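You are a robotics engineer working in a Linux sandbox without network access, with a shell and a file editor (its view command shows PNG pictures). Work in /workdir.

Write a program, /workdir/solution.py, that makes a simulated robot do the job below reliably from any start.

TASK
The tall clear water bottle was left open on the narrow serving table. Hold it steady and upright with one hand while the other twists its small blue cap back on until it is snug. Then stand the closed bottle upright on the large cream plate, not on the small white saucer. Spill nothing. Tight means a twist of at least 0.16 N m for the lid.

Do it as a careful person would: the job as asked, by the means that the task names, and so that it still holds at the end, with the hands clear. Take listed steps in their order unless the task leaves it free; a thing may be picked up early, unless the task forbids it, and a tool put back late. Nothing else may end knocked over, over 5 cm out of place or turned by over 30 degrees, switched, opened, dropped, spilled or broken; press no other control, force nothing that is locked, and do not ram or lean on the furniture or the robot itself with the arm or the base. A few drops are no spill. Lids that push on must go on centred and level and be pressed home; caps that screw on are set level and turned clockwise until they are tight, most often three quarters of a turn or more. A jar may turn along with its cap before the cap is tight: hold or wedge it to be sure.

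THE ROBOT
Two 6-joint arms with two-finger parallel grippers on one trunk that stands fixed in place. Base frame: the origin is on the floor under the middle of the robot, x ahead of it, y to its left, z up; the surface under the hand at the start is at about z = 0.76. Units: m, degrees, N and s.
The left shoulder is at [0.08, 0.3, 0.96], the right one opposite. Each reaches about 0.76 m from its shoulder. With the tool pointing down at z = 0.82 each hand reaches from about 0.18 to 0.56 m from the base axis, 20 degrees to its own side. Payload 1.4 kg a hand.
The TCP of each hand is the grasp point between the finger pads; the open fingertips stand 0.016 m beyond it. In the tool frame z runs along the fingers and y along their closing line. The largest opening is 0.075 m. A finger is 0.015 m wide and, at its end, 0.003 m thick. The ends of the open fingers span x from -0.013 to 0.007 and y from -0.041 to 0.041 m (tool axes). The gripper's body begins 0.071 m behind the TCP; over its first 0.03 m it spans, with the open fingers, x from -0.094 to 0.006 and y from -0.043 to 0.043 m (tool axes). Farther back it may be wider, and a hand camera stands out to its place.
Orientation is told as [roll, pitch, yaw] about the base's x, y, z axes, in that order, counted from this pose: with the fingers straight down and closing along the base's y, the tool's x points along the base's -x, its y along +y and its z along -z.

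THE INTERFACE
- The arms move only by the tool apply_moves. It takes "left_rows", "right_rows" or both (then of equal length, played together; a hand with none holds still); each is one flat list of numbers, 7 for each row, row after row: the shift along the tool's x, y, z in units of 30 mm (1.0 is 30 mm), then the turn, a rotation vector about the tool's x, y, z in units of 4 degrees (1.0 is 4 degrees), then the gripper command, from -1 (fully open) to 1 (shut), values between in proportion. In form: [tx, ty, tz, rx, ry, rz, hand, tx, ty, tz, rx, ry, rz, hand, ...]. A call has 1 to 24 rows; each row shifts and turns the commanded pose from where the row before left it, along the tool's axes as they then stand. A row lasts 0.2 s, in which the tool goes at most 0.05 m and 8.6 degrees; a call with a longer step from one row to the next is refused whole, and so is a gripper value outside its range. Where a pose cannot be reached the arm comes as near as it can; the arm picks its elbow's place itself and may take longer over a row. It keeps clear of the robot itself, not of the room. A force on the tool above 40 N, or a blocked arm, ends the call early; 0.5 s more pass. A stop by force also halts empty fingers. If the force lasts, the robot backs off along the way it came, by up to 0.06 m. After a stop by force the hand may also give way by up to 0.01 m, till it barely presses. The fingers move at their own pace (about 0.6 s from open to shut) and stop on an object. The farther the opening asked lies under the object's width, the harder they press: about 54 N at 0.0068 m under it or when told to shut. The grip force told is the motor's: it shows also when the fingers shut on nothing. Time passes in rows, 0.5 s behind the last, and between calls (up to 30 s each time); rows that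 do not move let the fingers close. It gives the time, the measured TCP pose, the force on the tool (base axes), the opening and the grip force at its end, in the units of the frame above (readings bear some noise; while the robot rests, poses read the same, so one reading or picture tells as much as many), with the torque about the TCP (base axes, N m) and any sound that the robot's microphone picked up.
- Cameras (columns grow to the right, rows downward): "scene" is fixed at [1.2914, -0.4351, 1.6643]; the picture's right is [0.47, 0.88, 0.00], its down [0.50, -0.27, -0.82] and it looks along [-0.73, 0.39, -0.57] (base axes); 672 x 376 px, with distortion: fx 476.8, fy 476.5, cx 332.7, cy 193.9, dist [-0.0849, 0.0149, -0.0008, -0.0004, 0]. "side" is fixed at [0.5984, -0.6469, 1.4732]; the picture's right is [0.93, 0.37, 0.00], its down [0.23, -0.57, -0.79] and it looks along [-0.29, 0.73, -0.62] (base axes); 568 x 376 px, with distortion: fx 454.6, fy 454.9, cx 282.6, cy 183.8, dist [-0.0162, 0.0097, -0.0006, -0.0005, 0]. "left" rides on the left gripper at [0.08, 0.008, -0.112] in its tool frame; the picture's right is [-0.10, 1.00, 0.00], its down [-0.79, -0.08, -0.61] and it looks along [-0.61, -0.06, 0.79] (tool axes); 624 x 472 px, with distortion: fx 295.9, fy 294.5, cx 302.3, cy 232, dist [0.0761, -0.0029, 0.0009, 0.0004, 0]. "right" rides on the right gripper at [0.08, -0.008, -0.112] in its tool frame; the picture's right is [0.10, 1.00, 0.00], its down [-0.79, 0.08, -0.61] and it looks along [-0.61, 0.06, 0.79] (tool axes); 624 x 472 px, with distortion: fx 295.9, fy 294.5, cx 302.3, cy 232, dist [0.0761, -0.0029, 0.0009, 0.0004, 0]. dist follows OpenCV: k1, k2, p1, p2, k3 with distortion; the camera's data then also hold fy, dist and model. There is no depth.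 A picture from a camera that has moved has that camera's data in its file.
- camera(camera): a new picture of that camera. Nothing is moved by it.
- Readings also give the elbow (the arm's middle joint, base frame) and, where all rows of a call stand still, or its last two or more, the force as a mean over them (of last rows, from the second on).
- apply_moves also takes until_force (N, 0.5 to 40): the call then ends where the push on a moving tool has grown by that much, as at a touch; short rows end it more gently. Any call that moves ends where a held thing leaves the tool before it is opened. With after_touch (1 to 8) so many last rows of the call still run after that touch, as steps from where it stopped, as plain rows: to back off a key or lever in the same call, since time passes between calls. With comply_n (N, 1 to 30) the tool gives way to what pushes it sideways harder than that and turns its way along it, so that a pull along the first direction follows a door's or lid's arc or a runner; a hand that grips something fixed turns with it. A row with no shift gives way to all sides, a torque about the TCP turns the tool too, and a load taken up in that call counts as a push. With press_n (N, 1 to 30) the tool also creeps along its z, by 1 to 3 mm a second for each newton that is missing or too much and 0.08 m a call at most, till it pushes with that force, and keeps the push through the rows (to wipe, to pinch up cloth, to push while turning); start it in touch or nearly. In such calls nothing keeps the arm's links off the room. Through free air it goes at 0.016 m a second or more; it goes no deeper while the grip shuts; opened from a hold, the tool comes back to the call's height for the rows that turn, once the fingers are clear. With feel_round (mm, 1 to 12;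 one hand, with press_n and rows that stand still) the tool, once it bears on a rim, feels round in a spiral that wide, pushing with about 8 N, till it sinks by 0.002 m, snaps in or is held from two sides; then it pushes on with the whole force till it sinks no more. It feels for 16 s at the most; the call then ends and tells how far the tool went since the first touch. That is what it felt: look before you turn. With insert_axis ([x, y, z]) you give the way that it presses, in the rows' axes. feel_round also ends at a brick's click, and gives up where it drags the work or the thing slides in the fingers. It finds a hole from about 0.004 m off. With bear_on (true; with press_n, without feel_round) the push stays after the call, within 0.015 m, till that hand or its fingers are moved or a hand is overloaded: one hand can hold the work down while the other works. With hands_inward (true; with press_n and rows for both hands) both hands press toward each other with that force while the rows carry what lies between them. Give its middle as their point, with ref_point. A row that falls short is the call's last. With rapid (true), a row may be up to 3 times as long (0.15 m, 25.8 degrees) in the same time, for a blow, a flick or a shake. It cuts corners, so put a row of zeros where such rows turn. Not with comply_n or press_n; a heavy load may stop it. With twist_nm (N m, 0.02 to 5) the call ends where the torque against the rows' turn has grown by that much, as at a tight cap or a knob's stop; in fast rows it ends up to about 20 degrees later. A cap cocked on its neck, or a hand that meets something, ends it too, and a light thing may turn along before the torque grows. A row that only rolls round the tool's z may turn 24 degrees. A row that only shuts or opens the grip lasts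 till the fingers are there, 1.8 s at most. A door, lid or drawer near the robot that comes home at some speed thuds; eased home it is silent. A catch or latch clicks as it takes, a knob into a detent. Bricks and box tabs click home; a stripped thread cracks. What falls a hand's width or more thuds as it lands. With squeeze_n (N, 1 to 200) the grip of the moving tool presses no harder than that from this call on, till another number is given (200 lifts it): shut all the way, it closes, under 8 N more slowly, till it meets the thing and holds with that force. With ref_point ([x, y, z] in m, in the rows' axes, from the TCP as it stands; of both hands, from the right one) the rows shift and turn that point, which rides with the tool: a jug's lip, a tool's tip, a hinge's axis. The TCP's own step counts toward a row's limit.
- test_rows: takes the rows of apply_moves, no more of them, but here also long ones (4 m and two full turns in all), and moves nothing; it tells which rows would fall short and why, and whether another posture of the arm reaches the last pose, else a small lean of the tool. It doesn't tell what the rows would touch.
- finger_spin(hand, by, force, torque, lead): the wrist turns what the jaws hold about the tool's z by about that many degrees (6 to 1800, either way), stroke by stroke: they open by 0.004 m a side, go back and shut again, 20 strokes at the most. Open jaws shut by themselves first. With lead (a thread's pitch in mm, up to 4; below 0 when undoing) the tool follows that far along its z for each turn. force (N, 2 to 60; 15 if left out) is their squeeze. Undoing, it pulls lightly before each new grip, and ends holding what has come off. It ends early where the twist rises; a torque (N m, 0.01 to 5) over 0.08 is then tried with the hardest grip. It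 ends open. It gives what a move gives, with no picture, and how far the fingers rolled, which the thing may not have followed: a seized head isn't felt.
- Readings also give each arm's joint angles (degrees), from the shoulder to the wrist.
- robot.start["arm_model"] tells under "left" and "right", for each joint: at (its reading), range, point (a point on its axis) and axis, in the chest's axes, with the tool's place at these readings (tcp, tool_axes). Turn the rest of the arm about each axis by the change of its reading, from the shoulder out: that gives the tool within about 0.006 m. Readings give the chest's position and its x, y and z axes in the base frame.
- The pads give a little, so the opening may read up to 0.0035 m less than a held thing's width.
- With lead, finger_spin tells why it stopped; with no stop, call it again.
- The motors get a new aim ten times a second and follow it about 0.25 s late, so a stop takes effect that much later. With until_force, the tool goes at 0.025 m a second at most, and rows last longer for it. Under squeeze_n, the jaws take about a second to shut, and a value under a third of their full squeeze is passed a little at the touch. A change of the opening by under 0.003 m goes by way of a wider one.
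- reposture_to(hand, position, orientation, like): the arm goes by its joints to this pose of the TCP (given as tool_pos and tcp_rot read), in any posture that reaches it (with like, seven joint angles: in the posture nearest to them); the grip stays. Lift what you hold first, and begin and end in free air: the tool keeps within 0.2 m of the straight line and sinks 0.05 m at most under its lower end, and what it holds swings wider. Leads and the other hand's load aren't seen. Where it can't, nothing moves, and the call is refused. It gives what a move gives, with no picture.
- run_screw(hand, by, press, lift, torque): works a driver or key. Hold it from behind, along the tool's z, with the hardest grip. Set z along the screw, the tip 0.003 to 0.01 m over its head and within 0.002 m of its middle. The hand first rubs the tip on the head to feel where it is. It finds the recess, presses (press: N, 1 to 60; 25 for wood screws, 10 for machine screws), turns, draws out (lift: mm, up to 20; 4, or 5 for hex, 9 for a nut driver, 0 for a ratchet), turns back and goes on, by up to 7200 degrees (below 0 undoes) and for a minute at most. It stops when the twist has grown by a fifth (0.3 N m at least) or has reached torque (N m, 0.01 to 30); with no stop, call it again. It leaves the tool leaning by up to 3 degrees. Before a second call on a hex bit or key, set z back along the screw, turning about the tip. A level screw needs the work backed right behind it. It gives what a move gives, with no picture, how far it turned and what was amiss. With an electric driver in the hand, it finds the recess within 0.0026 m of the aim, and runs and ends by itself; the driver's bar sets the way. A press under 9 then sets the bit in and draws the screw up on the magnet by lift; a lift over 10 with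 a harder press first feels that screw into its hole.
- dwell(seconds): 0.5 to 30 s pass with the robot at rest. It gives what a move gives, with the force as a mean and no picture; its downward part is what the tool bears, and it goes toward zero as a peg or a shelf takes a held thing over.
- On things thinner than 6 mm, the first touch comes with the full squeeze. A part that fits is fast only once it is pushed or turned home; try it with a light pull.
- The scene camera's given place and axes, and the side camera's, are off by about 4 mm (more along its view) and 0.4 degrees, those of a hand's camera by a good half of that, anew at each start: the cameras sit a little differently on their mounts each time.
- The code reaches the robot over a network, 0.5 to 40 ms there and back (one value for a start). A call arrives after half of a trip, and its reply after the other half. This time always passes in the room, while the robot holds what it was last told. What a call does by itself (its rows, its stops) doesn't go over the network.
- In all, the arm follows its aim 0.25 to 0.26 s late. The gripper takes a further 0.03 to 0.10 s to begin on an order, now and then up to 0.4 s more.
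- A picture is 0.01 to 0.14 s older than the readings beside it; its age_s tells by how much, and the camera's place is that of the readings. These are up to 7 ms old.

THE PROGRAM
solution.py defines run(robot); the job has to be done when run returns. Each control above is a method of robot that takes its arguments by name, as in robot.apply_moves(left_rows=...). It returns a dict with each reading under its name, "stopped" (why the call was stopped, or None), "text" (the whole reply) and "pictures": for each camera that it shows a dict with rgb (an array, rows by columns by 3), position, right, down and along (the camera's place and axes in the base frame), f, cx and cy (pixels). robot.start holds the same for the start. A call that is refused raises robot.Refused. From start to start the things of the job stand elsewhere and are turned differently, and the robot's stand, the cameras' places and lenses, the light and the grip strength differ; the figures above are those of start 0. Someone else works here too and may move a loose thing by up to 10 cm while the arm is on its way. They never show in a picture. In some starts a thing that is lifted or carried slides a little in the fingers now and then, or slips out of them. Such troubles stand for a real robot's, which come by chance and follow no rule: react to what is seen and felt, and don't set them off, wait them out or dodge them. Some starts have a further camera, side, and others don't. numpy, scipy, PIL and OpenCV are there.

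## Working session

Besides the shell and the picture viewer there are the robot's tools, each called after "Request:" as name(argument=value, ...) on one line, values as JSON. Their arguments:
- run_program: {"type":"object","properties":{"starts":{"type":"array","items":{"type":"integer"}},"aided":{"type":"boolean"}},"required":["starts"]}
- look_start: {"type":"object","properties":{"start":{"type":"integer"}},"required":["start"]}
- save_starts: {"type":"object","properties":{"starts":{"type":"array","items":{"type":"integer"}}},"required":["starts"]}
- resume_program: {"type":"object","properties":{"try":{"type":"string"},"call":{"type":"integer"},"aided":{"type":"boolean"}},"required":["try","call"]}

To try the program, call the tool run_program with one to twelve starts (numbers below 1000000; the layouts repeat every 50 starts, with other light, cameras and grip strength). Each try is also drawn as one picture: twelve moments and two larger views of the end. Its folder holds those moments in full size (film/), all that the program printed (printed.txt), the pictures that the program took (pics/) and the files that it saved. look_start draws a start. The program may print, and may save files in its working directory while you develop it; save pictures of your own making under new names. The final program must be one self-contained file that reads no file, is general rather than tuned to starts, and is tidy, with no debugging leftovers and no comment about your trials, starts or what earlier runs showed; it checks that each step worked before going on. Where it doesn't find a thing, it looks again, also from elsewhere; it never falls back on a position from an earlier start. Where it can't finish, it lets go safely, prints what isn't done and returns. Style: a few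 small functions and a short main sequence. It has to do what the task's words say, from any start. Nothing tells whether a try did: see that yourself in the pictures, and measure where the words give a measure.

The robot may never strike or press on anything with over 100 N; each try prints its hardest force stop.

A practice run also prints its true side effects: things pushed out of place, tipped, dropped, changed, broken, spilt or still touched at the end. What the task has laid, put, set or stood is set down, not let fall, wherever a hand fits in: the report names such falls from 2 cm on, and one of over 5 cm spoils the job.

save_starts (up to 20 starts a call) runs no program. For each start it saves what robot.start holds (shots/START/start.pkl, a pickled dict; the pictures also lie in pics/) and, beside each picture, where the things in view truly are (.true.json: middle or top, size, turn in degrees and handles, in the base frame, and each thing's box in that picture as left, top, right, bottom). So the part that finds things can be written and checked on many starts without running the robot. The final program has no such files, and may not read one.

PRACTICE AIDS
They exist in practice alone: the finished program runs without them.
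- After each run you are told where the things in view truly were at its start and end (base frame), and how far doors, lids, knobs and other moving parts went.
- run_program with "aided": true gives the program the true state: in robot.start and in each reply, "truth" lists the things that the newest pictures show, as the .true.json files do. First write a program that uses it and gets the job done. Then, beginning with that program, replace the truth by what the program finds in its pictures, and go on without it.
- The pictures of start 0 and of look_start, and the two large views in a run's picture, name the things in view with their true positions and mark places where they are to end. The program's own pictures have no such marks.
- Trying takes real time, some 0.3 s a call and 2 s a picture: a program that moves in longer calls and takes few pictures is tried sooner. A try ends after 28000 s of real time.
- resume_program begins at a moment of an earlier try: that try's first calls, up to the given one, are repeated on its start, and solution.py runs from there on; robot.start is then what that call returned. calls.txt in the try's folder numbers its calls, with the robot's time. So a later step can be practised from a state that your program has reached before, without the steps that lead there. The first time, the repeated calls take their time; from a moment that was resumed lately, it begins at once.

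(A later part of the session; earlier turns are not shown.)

```bash
cd /workdir; mkdir -p dev; cat > dev/mont.py <<'E'
import sys,cv2,numpy as np
def mont(files,out,cols,w=None,labels=None):
    ims=[cv2.imread(f) if isinstance(f,str) else f for f in files]
    w=w or max(i.shape[1] for i in ims)
    ims=[cv2.resize(i,(w,int(i.shape[0]*w/i.shape[1])),interpolation=cv2.INTER_AREA if i.shape[1]>w else cv2.INTER_CUBIC) for i in ims]
    h=max(i.shape[0] for i in ims)
    rows=(len(ims)+cols-1)//cols
    M=np.zeros((rows*h,cols*w,3),np.uint8)
    for k,i in enumerate(ims):
        r,c=divmod(k,cols)
        M[r*h:r*h+i.shape[0],c*w:(c+1)*w]=i
        if labels: cv2.putText(M,str(labels[k]),(c*w+4,r*h+16),0,0.55,(0,255,0),1,cv2.LINE_AA)
    cv2.imwrite(out,M)
if __name__=='__main__':
    out=sys.argv[1];cols=int(sys.argv[2]);w=int(sys.argv[3]);fs=sys.argv[4:]
    mont(fs,out,cols,w,[f[-28:] for f in fs])
E
python3 -c "
import sys; sys.path.insert(0,'dev')
from mont import mont
for k in range(3):
    r=range(k*20,k*20+20)
    mont([f'shots/{s}/pics/000_scene.png' for s in r],f'dev/sc{k}.png',4,500,list(r))
mont([f'shots/{s}/pics/000_side.png' for s in range(20)],f'dev/sd0.png',4,500,list(range(20)))
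"; python3 -c "
import pickle
for s in range(60):
    st=pickle.load(open(f'/workdir/shots/{s}/start.pkl','rb'))
    print(s,[(c,p['rgb'].shape[:2],p['f']) for c,p in st['pictures'].items()], st['pictures']['side']['position'])
" | head -30
```

```text
0 [('scene', (376, 672), 476.8), ('right', (472, 624), 295.9), ('left', (472, 624), 295.9), ('side', (376, 568), 454.6)] [ 0.5984 -0.6469  1.4732]
1 [('scene', (376, 672), 456.4), ('right', (472, 624), 295.9), ('left', (472, 624), 295.9), ('side', (376, 568), 498.9)] [ 0.8867 -0.5928  1.866 ]
2 [('scene', (376, 672), 314.2), ('right', (472, 624), 295.9), ('left', (472, 624), 295.9), ('side', (376, 568), 498.9)] [-0.313   1.1284  1.9924]
3 [('scene', (376, 672), 476.8), ('right', (472, 624), 295.9), ('left', (472, 624), 295.9), ('side', (376, 568), 465.5)] [ 0.1456 -0.699   1.7717]
4 [('scene', (376, 672), 402.2), ('right', (472, 624), 295.9), ('left', (472, 624), 295.9), ('side', (376, 568), 498.9)] [ 0.8967 -1.0029  2.1079]
5 [('scene', (376, 672), 476.8), ('right', (472, 624), 295.9), ('left', (472, 624), 295.9), ('side', (376, 568), 480.5)] [ 0.9214 -0.3399  1.4884]
6 [('scene', (376, 672), 453.7), ('right', (472, 624), 295.9), ('left', (472, 624), 295.9), ('side', (376, 568), 498.9)] [-0.5326  1.4166  2.2215]
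7 [('scene', (376, 672), 474.5), ('right', (472, 624), 295.9), ('left', (472, 624), 295.9), ('side', (376, 568), 349.0)] [0.7683 0.5272 1.6794]
8 [('scene', (376, 672), 381.6), ('right', (472, 624), 295.9), ('left', (472, 624), 295.9), ('side', (376, 568), 498.9)] [-0.037   1.2448  2.1664]
9 [('scene', (376, 672), 408.4), ('right', (472, 624), 295.9), ('left', (472, 624), 295.9), ('side', (376, 568), 498.9)] [ 0.8753 -0.8307  1.6955]
10 [('scene', (376, 672), 404.3), ('right', (472, 624), 295.9), ('left', (472, 624), 295.9), ('side', (376, 568), 498.9)] [ 0.8873 -0.7407  1.8044]
11 [('scene', (376, 672), 320.4), ('right', (472, 624), 295.9), ('left', (472, 624), 295.9), ('side', (376, 568), 498.9)] [-0.074   1.2245  2.0358]
12 [('scene', (376, 672), 316.8), ('right', (472, 624), 295.9), ('left', (472, 624), 295.9), ('side', (376, 568), 397.7)] [ 0.6768 -0.7231  1.7595]
13 [('scene', (376, 672), 471.0), ('right', (472, 624), 295.9), ('left', (472, 624), 295.9), ('side', (376, 568), 498.9)] [1.0228 0.2385 1.6471]
14 [('scene', (376, 672), 333.5), ('right', (472, 624), 295.9), ('left', (472, 624), 295.9), ('side', (376, 568), 498.9)] [0.5897 1.176  2.1387]
15 [('scene', (376, 672), 476.8), ('right', (472, 624), 295.9), ('left', (472, 624), 295.9), ('side', (376, 568), 456.8)] [ 1.0081 -0.3796  1.4622]
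16 [('scene', (376, 672), 392.2), ('right', (472, 624), 295.9), ('left', (472, 624), 295.9), ('side', (376, 568), 407.9)] [1.1013 0.1896 1.6423]
17 [('scene', (376, 672), 425.2), ('right', (472, 624), 295.9), ('left', (472, 624), 295.9), ('side', (376, 568), 498.9)] [0.1331 1.0252 2.2549]
18 [('scene', (376, 672), 404.3), ('right', (472, 624), 295.9), ('left', (472, 624), 295.9), ('side', (376, 568), 498.9)] [ 1.3175 -0.1407  1.4912]
19 [('scene', (376, 672), 476.8), ('right', (472, 624), 295.9), ('left', (472, 624), 295.9), ('side', (376, 568), 498.9)] [-0.1153 -1.0141  1.3187]
20 [('scene', (376, 672), 470.2), ('right', (472, 624), 295.9), ('left', (472, 624), 295.9), ('side', (376, 568), 385.3)] [0.8791 0.4727 1.5824]
21 [('scene', (376, 672), 476.8), ('right', (472, 624), 295.9), ('left', (472, 624), 295.9), ('side', (376, 568), 498.9)] [-0.3184 -1.5481  2.1272]
22 [('scene', (376, 672), 476.8), ('right', (472, 624), 295.9), ('left', (472, 624), 295.9), ('side', (376, 568), 441.1)] [0.1469 0.382  1.8604]
23 [('scene', (376, 672), 476.8), ('right', (472, 624), 295.9), ('left', (472, 624), 295.9), ('side', (376, 568), 498.9)] [1.2511 0.4491 2.3212]
24 [('scene', (376, 672), 439.9), ('right', (472, 624), 295.9), ('left', (472, 624), 295.9), ('side', (376, 568), 498.9)] [0.0475 1.1203 2.2229]
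25 [('scene', (376, 672), 476.8), ('right', (472, 624), 295.9), ('left', (472, 624), 295.9), ('side', (376, 568), 498.9)] [-0.0353  1.1316  2.1469]
26 [('scene', (376, 672), 464.4), ('right', (472, 624), 295.9), ('left', (472, 624), 295.9), ('side', (376, 568), 498.9)] [-0.8973 -0.6422  1.9981]
27 [('scene', (376, 672), 367.3), ('right', (472, 624), 295.9), ('left', (472, 624), 295.9), ('side', (376, 568), 498.9)] [-0.4696 -0.7707  1.1951]
28 [('scene', (376, 672), 417.3), ('right', (472, 624), 295.9), ('left', (472, 624), 295.9), ('side', (376, 568), 498.9)] [-0.1627 -1.1929  2.2766]
29 [('scene', (376, 672), 476.8), ('right', (472, 624), 295.9), ('left', (472, 624), 295.9), ('side', (376, 568), 498.9)] [ 1.0181 -0.2491  1.5291]Exception ignored on flushing sys.stdout:
BrokenPipeError: [Errno 32] Broken pipe
```

View /workdir/dev/sc0.png

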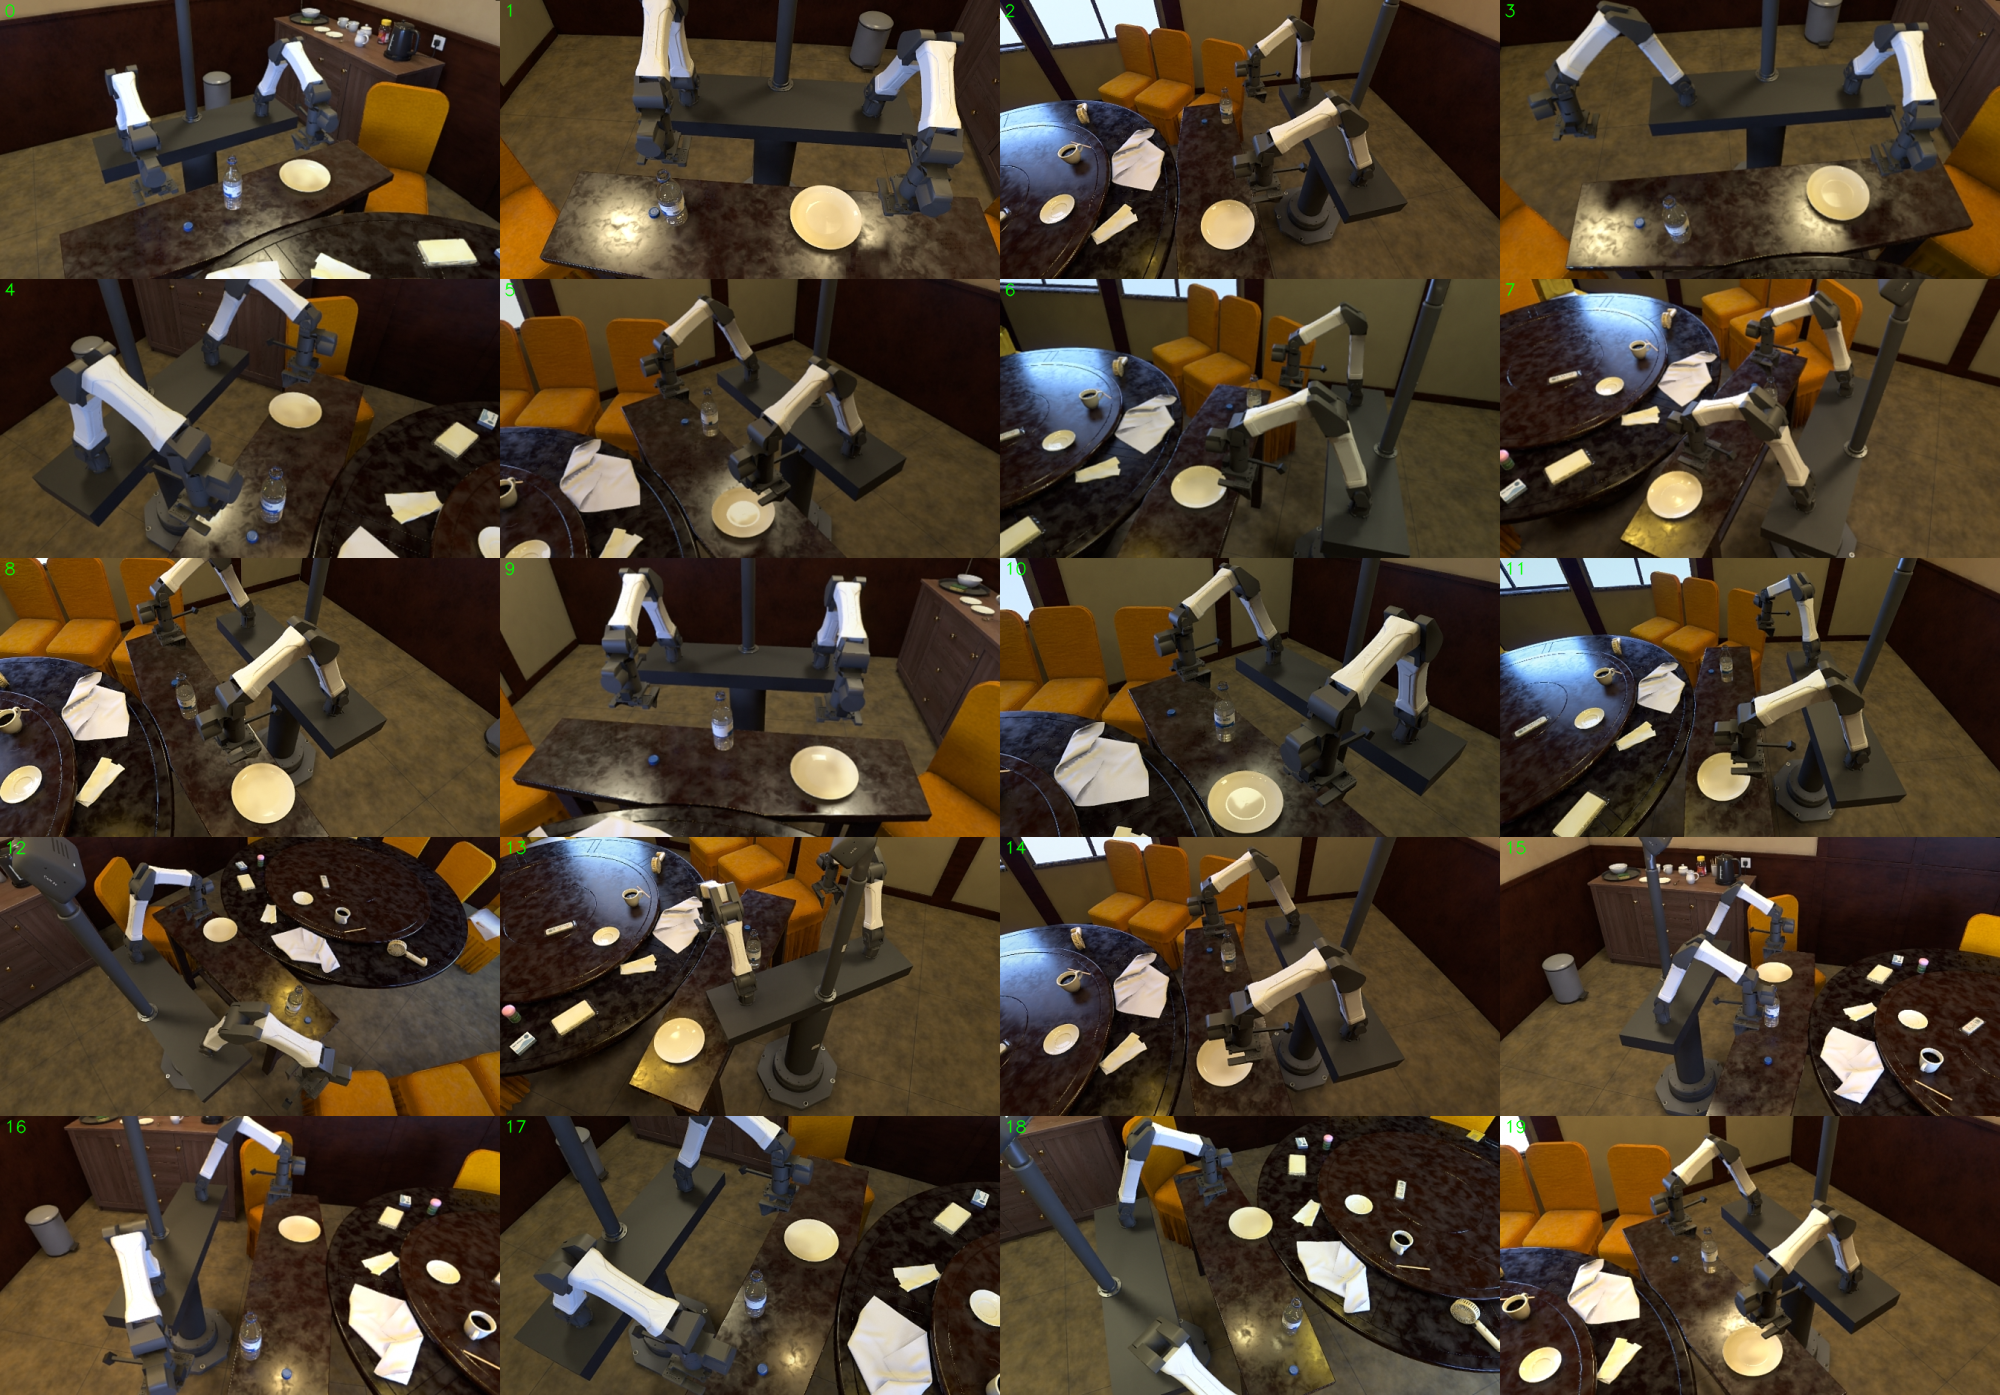

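View /workdir/dev/sc1.png

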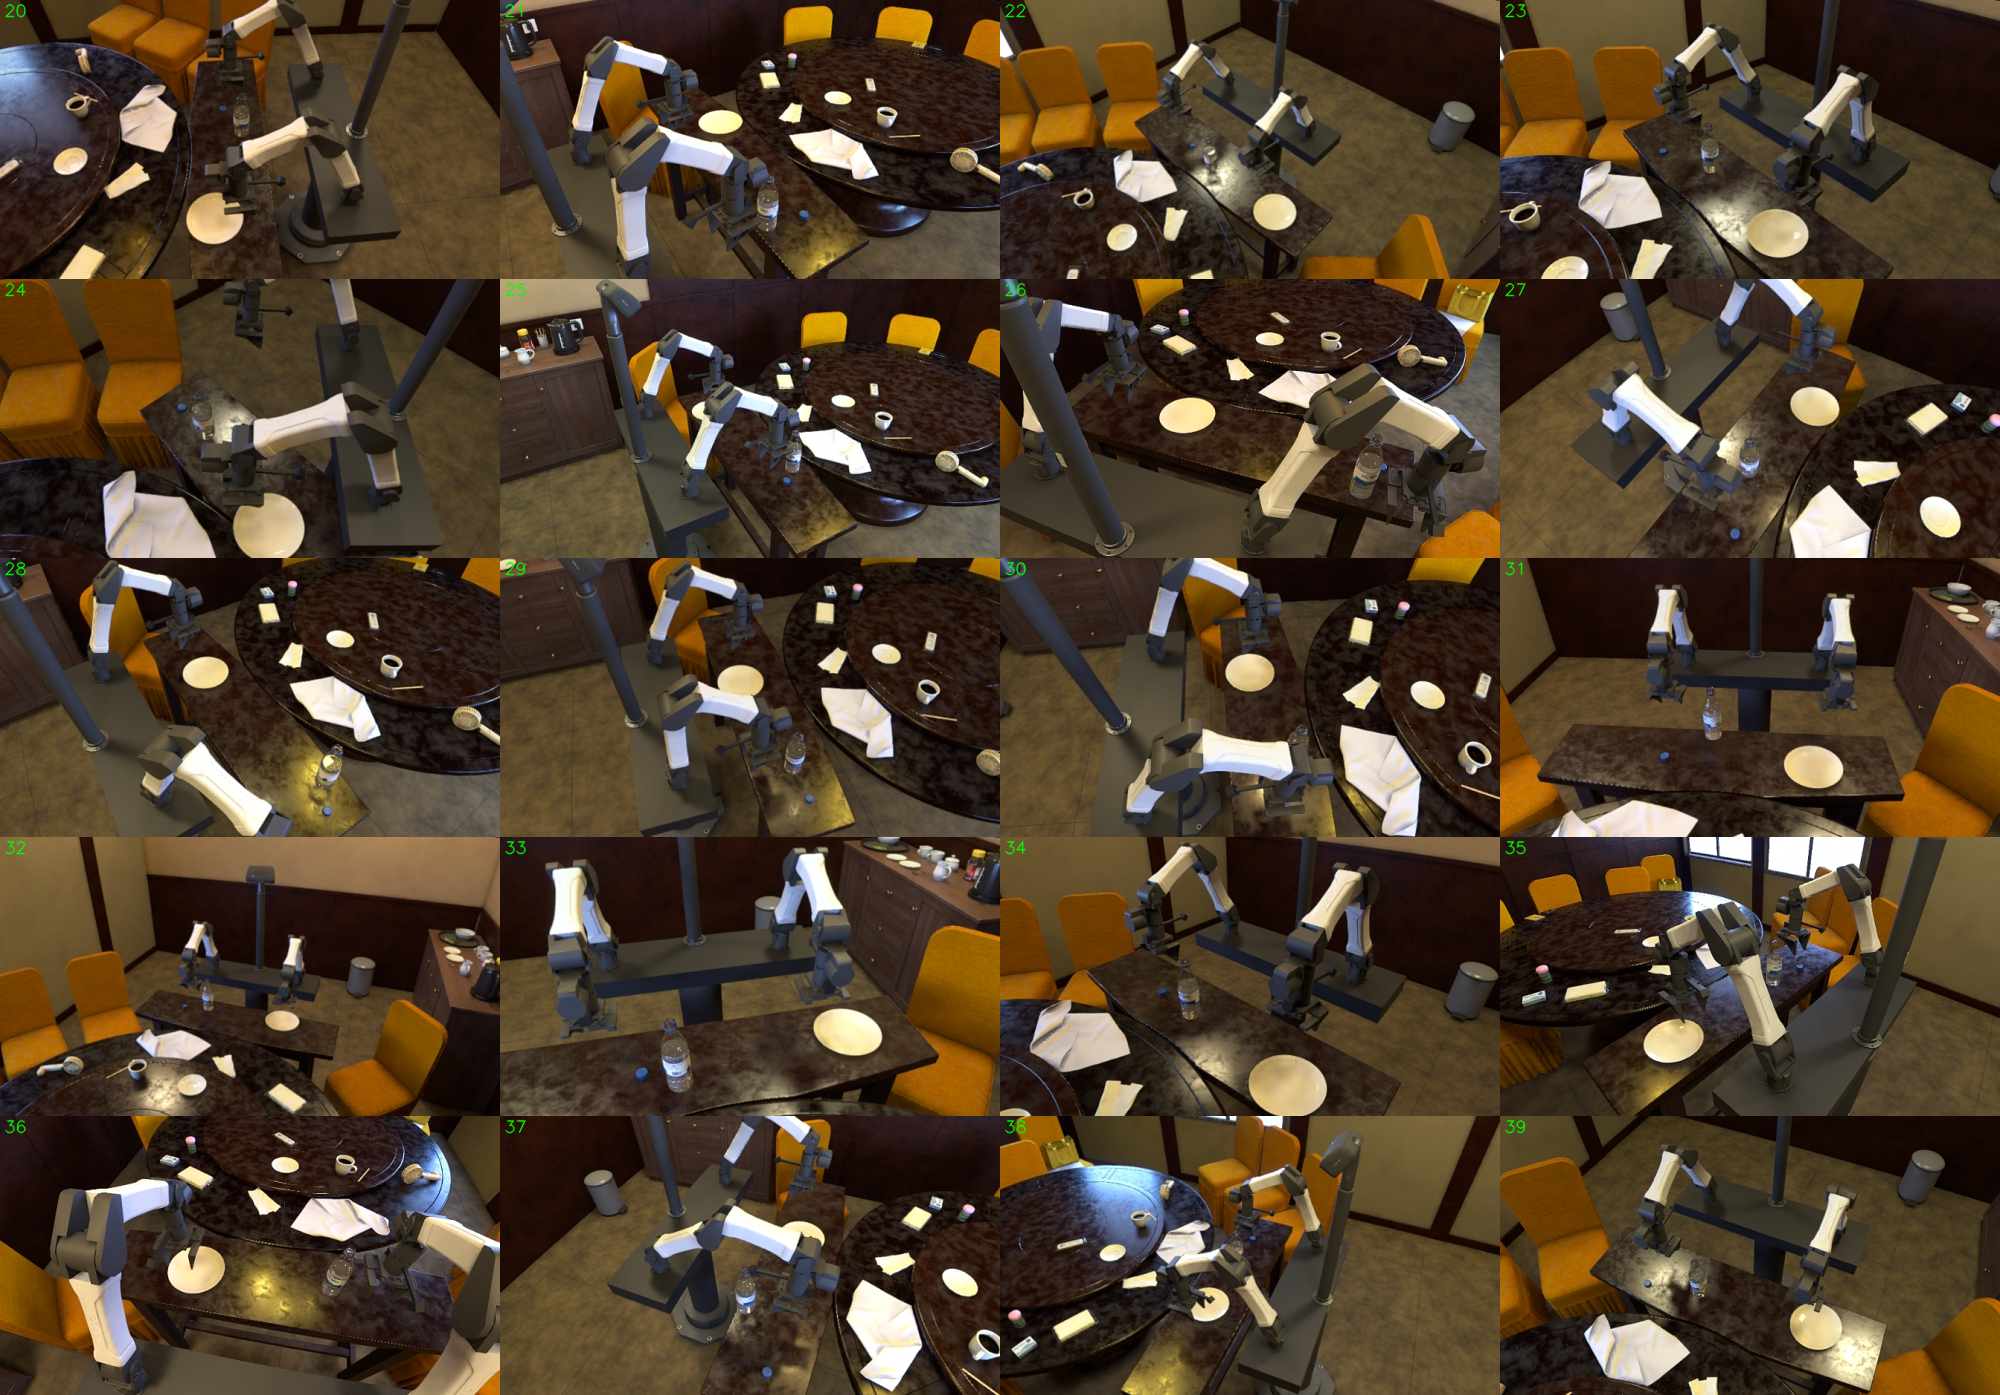

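View /workdir/dev/sd0.png

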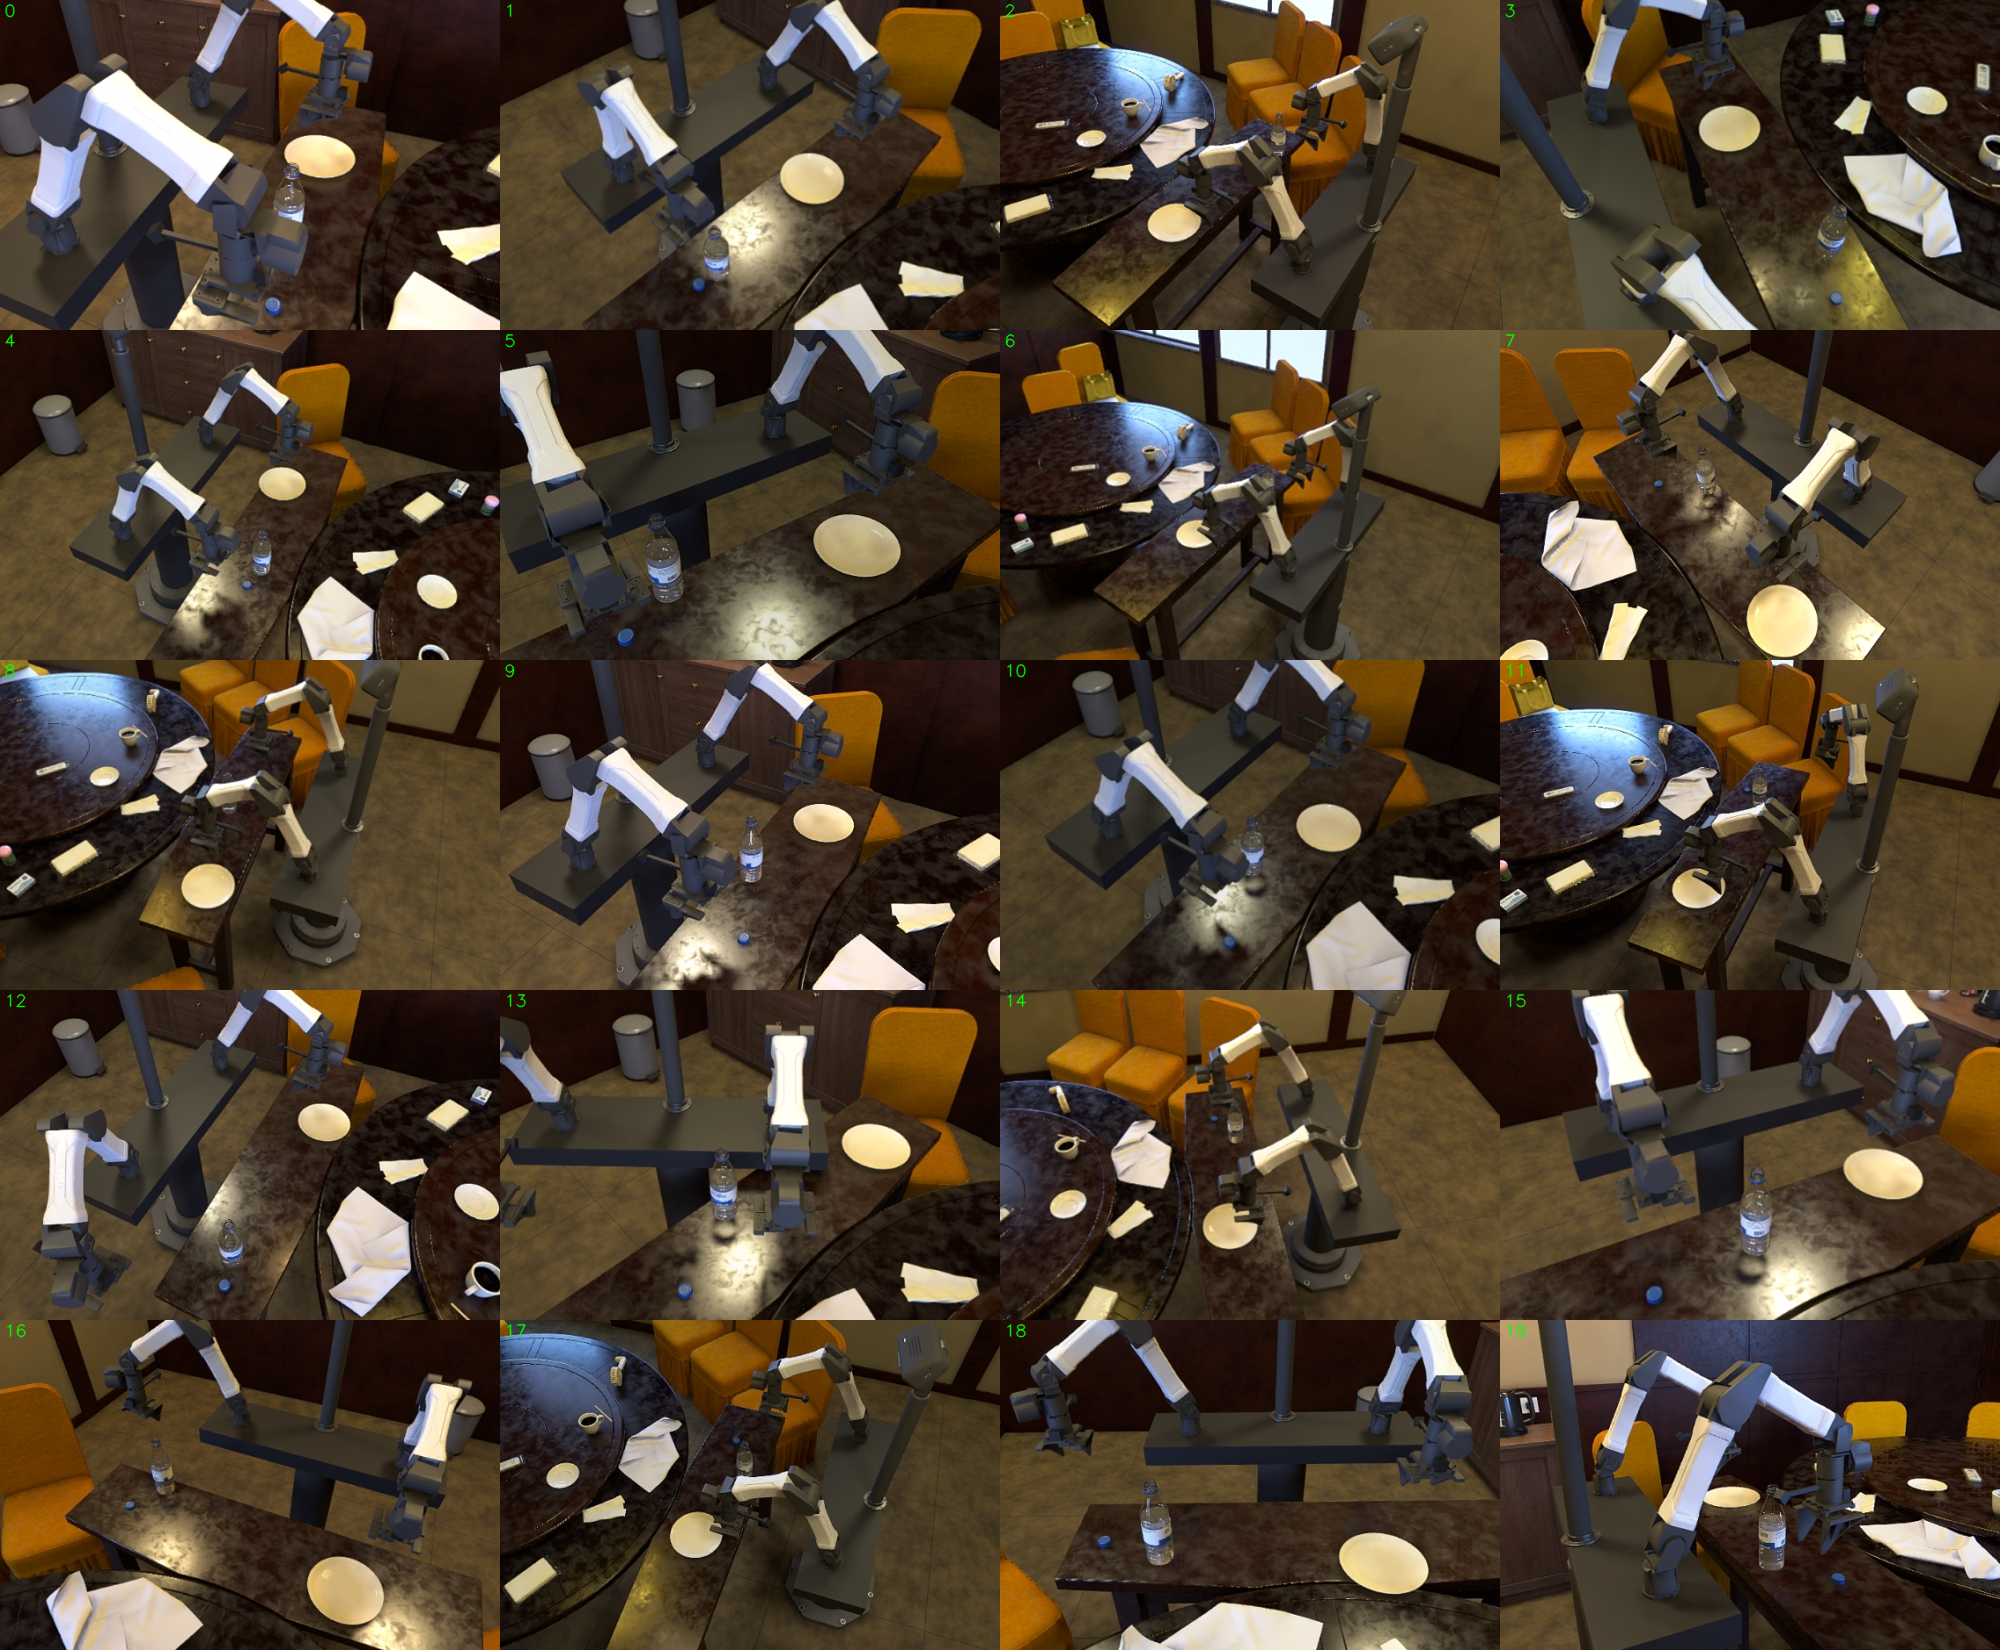

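```bash
cd /workdir; cat > dev/geo.py <<'E'
import json,pickle,numpy as np,cv2
def truth(s):
    out={}
    for c in ['scene','side','left','right']:
        for t in json.load(open(f'/workdir/shots/{s}/pics/000_{c}.true.json'))['things']:
            out.setdefault(t['name'],t)
    return out
def start(s): return pickle.load(open(f'/workdir/shots/{s}/start.pkl','rb'))
E
python3 - <<'E'
import sys; sys.path.insert(0,'dev')
from geo import *
np.set_printoptions(precision=3,suppress=True,linewidth=150)
for s in range(50):
    t=truth(s); st=start(s)
    n=t.get('cloth napkin')
    b=np.array(t['water bottle']['centre'][:2]);c=np.array(t['lid']['centre'][:2]);p=np.array(t['side plate']['centre'][:2])
    R=np.array([.06,-.3]);L=np.array([.06,.3])
    print(s,np.array(st['right_tool_pos']),'bR %.2f bL %.2f cR %.2f cL %.2f pL %.2f pR %.2f bc %.3f'%tuple(np.linalg.norm(x) for x in[b-R,b-L,c-R,c-L,p-L,p-R,b-c]), t['lid']['yaw'],t['lid']['tilt'],t['side plate']['yaw'],t['water bottle']['yaw'], None if n is None else n['centre'])
E
```

```text
0 [ 0.398 -0.301  0.884] bR 0.47 bL 0.52 cR 0.43 cL 0.67 pL 0.39 pR 0.69 bc 0.185 -90.0 0 -150.0 -11.0 [0.823, -0.251, 0.768]
1 [ 0.306 -0.3    0.885] bR 0.38 bL 0.69 cR 0.38 cL 0.74 pL 0.39 pR 0.57 bc 0.065 -90.0 0 5.0 6.0 None
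2 [ 0.306 -0.3    0.884] bR 0.44 bL 0.73 cR 0.57 cL 0.82 pL 0.52 pR 0.82 bc 0.126 -90.0 0 47.0 118.0 None
3 [ 0.201 -0.619  0.888] bR 0.47 bL 0.79 cR 0.45 cL 0.87 pL 0.41 pR 0.60 bc 0.134 -90.0 0 81.0 -32.0 None
4 [ 0.394 -0.299  0.885] bR 0.51 bL 0.67 cR 0.47 cL 0.72 pL 0.39 pR 0.69 bc 0.089 -90.0 0 -80.0 -19.0 None
5 [ 0.397 -0.303  0.884] bR 0.32 bL 0.56 cR 0.35 cL 0.69 pL 0.41 pR 0.68 bc 0.131 -90.0 0 -7.0 -25.0 None
6 [ 0.305 -0.297  0.884] bR 0.45 bL 0.69 cR 0.57 cL 0.80 pL 0.55 pR 0.77 bc 0.131 -90.0 0 142.0 -104.0 None
7 [ 0.394 -0.3    0.884] bR 0.33 bL 0.53 cR 0.42 cL 0.72 pL 0.46 pR 0.83 bc 0.195 -90.0 0 1.0 -115.0 [0.823, -0.251, 0.768]
8 [ 0.396 -0.298  0.884] bR 0.52 bL 0.53 cR 0.43 cL 0.65 pL 0.37 pR 0.79 bc 0.184 -90.0 0 -75.0 119.0 [0.823, -0.251, 0.768]
9 [ 0.397 -0.299  0.885] bR 0.46 bL 0.50 cR 0.47 cL 0.72 pL 0.47 pR 0.75 bc 0.229 -90.0 0 113.0 -164.0 None
10 [ 0.398 -0.298  0.884] bR 0.41 bL 0.55 cR 0.46 cL 0.79 pL 0.49 pR 0.65 bc 0.247 -90.0 0 -124.0 140.0 [0.823, -0.251, 0.768]
11 [ 0.238 -0.605  0.886] bR 0.45 bL 0.77 cR 0.55 cL 0.88 pL 0.46 pR 0.74 bc 0.113 -90.0 0 148.0 -159.0 None
12 [ 0.201 -0.624  0.89 ] bR 0.41 bL 0.79 cR 0.45 cL 0.87 pL 0.48 pR 0.73 bc 0.086 -90.0 0 93.0 78.0 None
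13 [ 0.396 -0.3    0.884] bR 0.52 bL 0.27 cR 0.60 cL 0.51 pL 0.30 pR 0.90 bc 0.241 -45.0 0 -178.0 62.0 [0.724, 0.369, 0.768]
14 [ 0.399 -0.303  0.885] bR 0.35 bL 0.61 cR 0.42 cL 0.77 pL 0.44 pR 0.71 bc 0.161 -90.0 0 47.0 -147.0 None
15 [ 0.398 -0.299  0.885] bR 0.48 bL 0.61 cR 0.47 cL 0.80 pL 0.39 pR 0.70 bc 0.235 -90.0 0 -88.0 -45.0 None
16 [ 0.191 -0.627  0.887] bR 0.37 bL 0.81 cR 0.51 cL 0.92 pL 0.50 pR 0.72 bc 0.135 -90.0 0 -83.0 -38.0 None
17 [ 0.398 -0.3    0.884] bR 0.50 bL 0.54 cR 0.53 cL 0.72 pL 0.51 pR 0.79 bc 0.194 -90.0 0 -169.0 135.0 None
18 [ 0.211 -0.619  0.882] bR 0.47 bL 0.79 cR 0.46 cL 0.89 pL 0.53 pR 0.71 bc 0.156 -90.0 0 154.0 174.0 None
19 [ 0.397 -0.301  0.884] bR 0.34 bL 0.56 cR 0.42 cL 0.73 pL 0.41 pR 0.71 bc 0.171 -90.0 0 33.0 -88.0 [0.823, -0.301, 0.768]
20 [ 0.397 -0.3    0.884] bR 0.39 bL 0.54 cR 0.42 cL 0.69 pL 0.47 pR 0.75 bc 0.156 -90.0 0 -79.0 -135.0 [0.823, -0.251, 0.768]
21 [ 0.307 -0.3    0.884] bR 0.45 bL 0.70 cR 0.57 cL 0.81 pL 0.61 pR 0.90 bc 0.130 -90.0 0 48.0 -79.0 None
22 [ 0.4   -0.3    0.886] bR 0.56 bL 0.52 cR 0.44 cL 0.62 pL 0.46 pR 0.88 bc 0.190 -90.0 0 -11.0 -123.0 None
23 [ 0.399 -0.299  0.884] bR 0.43 bL 0.57 cR 0.48 cL 0.80 pL 0.43 pR 0.73 bc 0.237 -90.0 0 6.0 168.0 [0.823, -0.251, 0.768]
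24 [ 0.394 -0.303  0.884] bR 0.62 bL 0.58 cR 0.65 cL 0.71 pL 0.31 pR 0.73 bc 0.138 -45.0 0 55.0 93.0 [0.724, 0.369, 0.768]
25 [ 0.398 -0.303  0.884] bR 0.49 bL 0.77 cR 0.42 cL 0.77 pL 0.35 pR 0.70 bc 0.089 -90.0 0 -177.0 -70.0 [0.823, -0.301, 0.768]
26 [ 0.191 -0.627  0.89 ] bR 0.38 bL 0.87 cR 0.50 cL 0.96 pL 0.48 pR 0.60 bc 0.122 -90.0 0 55.0 -73.0 None
27 [ 0.397 -0.298  0.884] bR 0.44 bL 0.59 cR 0.49 cL 0.81 pL 0.49 pR 0.73 bc 0.225 -90.0 0 -1.0 -60.0 [0.823, -0.251, 0.768]
28 [ 0.185 -0.623  0.888] bR 0.52 bL 0.94 cR 0.51 cL 0.98 pL 0.42 pR 0.62 bc 0.104 -90.0 0 -24.0 117.0 None
29 [ 0.303 -0.299  0.884] bR 0.41 bL 0.73 cR 0.44 cL 0.86 pL 0.37 pR 0.56 bc 0.136 -90.0 0 176.0 -20.0 None
30 [ 0.398 -0.3    0.884] bR 0.50 bL 0.64 cR 0.42 cL 0.74 pL 0.37 pR 0.65 bc 0.176 -90.0 0 117.0 -117.0 [0.823, -0.251, 0.768]
31 [ 0.394 -0.299  0.884] bR 0.42 bL 0.58 cR 0.52 cL 0.79 pL 0.55 pR 0.76 bc 0.205 -90.0 0 -151.0 19.0 None
32 [ 0.395 -0.299  0.884] bR 0.36 bL 0.60 cR 0.39 cL 0.75 pL 0.34 pR 0.68 bc 0.151 -90.0 0 99.0 73.0 [0.823, -0.251, 0.768]
33 [ 0.398 -0.299  0.884] bR 0.51 bL 0.62 cR 0.43 cL 0.66 pL 0.41 pR 0.80 bc 0.108 -90.0 0 -77.0 -36.0 [0.823, -0.251, 0.768]
34 [ 0.397 -0.299  0.884] bR 0.48 bL 0.58 cR 0.42 cL 0.70 pL 0.47 pR 0.79 bc 0.182 -90.0 0 -5.0 107.0 [0.823, -0.301, 0.768]
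35 [ 0.397 -0.299  0.884] bR 0.40 bL 0.59 cR 0.35 cL 0.73 pL 0.39 pR 0.76 bc 0.184 -90.0 0 157.0 -107.0 [0.823, -0.251, 0.768]
36 [ 0.397 -0.3    0.884] bR 0.43 bL 0.64 cR 0.46 cL 0.79 pL 0.40 pR 0.70 bc 0.161 -90.0 0 145.0 -131.0 [0.823, -0.251, 0.768]
37 [ 0.497 -0.299  0.873] bR 0.33 bL 0.68 cR 0.51 cL 0.93 pL 0.48 pR 0.61 bc 0.244 -90.0 0 162.0 78.0 [0.873, -0.251, 0.768]
38 [ 0.397 -0.303  0.884] bR 0.40 bL 0.58 cR 0.38 cL 0.76 pL 0.40 pR 0.60 bc 0.214 -90.0 0 101.0 -57.0 [0.773, -0.201, 0.768]
39 [ 0.398 -0.299  0.884] bR 0.46 bL 0.60 cR 0.49 cL 0.80 pL 0.39 pR 0.76 bc 0.226 -90.0 0 146.0 55.0 [0.823, -0.251, 0.768]
40 [ 0.396 -0.298  0.884] bR 0.34 bL 0.50 cR 0.42 cL 0.70 pL 0.42 pR 0.66 bc 0.205 -90.0 0 120.0 -53.0 [0.823, -0.251, 0.768]
41 [ 0.188 -0.624  0.887] bR 0.36 bL 0.72 cR 0.44 cL 0.85 pL 0.47 pR 0.54 bc 0.129 -90.0 0 -4.0 132.0 None
42 [ 0.309 -0.3    0.885] bR 0.40 bL 0.71 cR 0.42 cL 0.88 pL 0.33 pR 0.64 bc 0.208 -90.0 0 -4.0 -130.0 None
43 [ 0.398 -0.299  0.885] bR 0.42 bL 0.66 cR 0.39 cL 0.75 pL 0.45 pR 0.66 bc 0.136 -90.0 0 -59.0 -46.0 [0.823, -0.251, 0.768]
44 [ 0.189 -0.627  0.891] bR 0.40 bL 0.93 cR 0.44 cL 0.92 pL 0.39 pR 0.51 bc 0.097 -90.0 0 -115.0 -7.0 None
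45 [ 0.497 -0.299  0.874] bR 0.34 bL 0.62 cR 0.42 cL 0.69 pL 0.41 pR 0.75 bc 0.090 -90.0 0 161.0 -20.0 [0.823, -0.301, 0.768]
46 [ 0.399 -0.3    0.884] bR 0.51 bL 0.50 cR 0.66 cL 0.61 pL 0.29 pR 0.88 bc 0.157 -45.0 0 -2.0 -110.0 [0.759, 0.405, 0.768]
47 [ 0.397 -0.3    0.884] bR 0.48 bL 0.51 cR 0.42 cL 0.70 pL 0.40 pR 0.66 bc 0.231 -90.0 0 -46.0 49.0 [0.823, -0.251, 0.768]
48 [ 0.197 -0.625  0.882] bR 0.47 bL 0.81 cR 0.54 cL 0.98 pL 0.50 pR 0.69 bc 0.196 -90.0 0 -74.0 -20.0 None
49 [ 0.399 -0.302  0.887] bR 0.47 bL 0.73 cR 0.57 cL 0.78 pL 0.51 pR 0.85 bc 0.113 -90.0 0 -44.0 -38.0 None
```

```bash
cd /workdir; python3 - <<'E'
import sys; sys.path.insert(0,'dev')
from geo import *
from mont import mont
ims=[];lab=[]
for s in range(60):
    for c in ['scene','side','right','left']:
        for t in json.load(open(f'/workdir/shots/{s}/pics/000_{c}.true.json'))['things']:
            if t['name']=='water bottle' and 'box' in t:
                l,tp,r,b=t['box']
                im=cv2.imread(f'shots/{s}/pics/000_{c}.png')
                if l>0 and tp>0 and r<im.shape[1] and b<im.shape[0] and b-tp>88:
                    cx,cy=(l+r)//2,(tp+b)//2;h=int(max(b-tp,r-l)*.6)
                    cr=cv2.getRectSubPix(im,(2*h,2*h),(cx,cy))
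                    ims.append(cv2.resize(cr,(330,330),interpolation=cv2.INTER_CUBIC));lab.append(f'{s}{c}')
print(len(ims))
mont(ims[:15],'dev/b.png',5,330,lab)
E
```

```text
30
```

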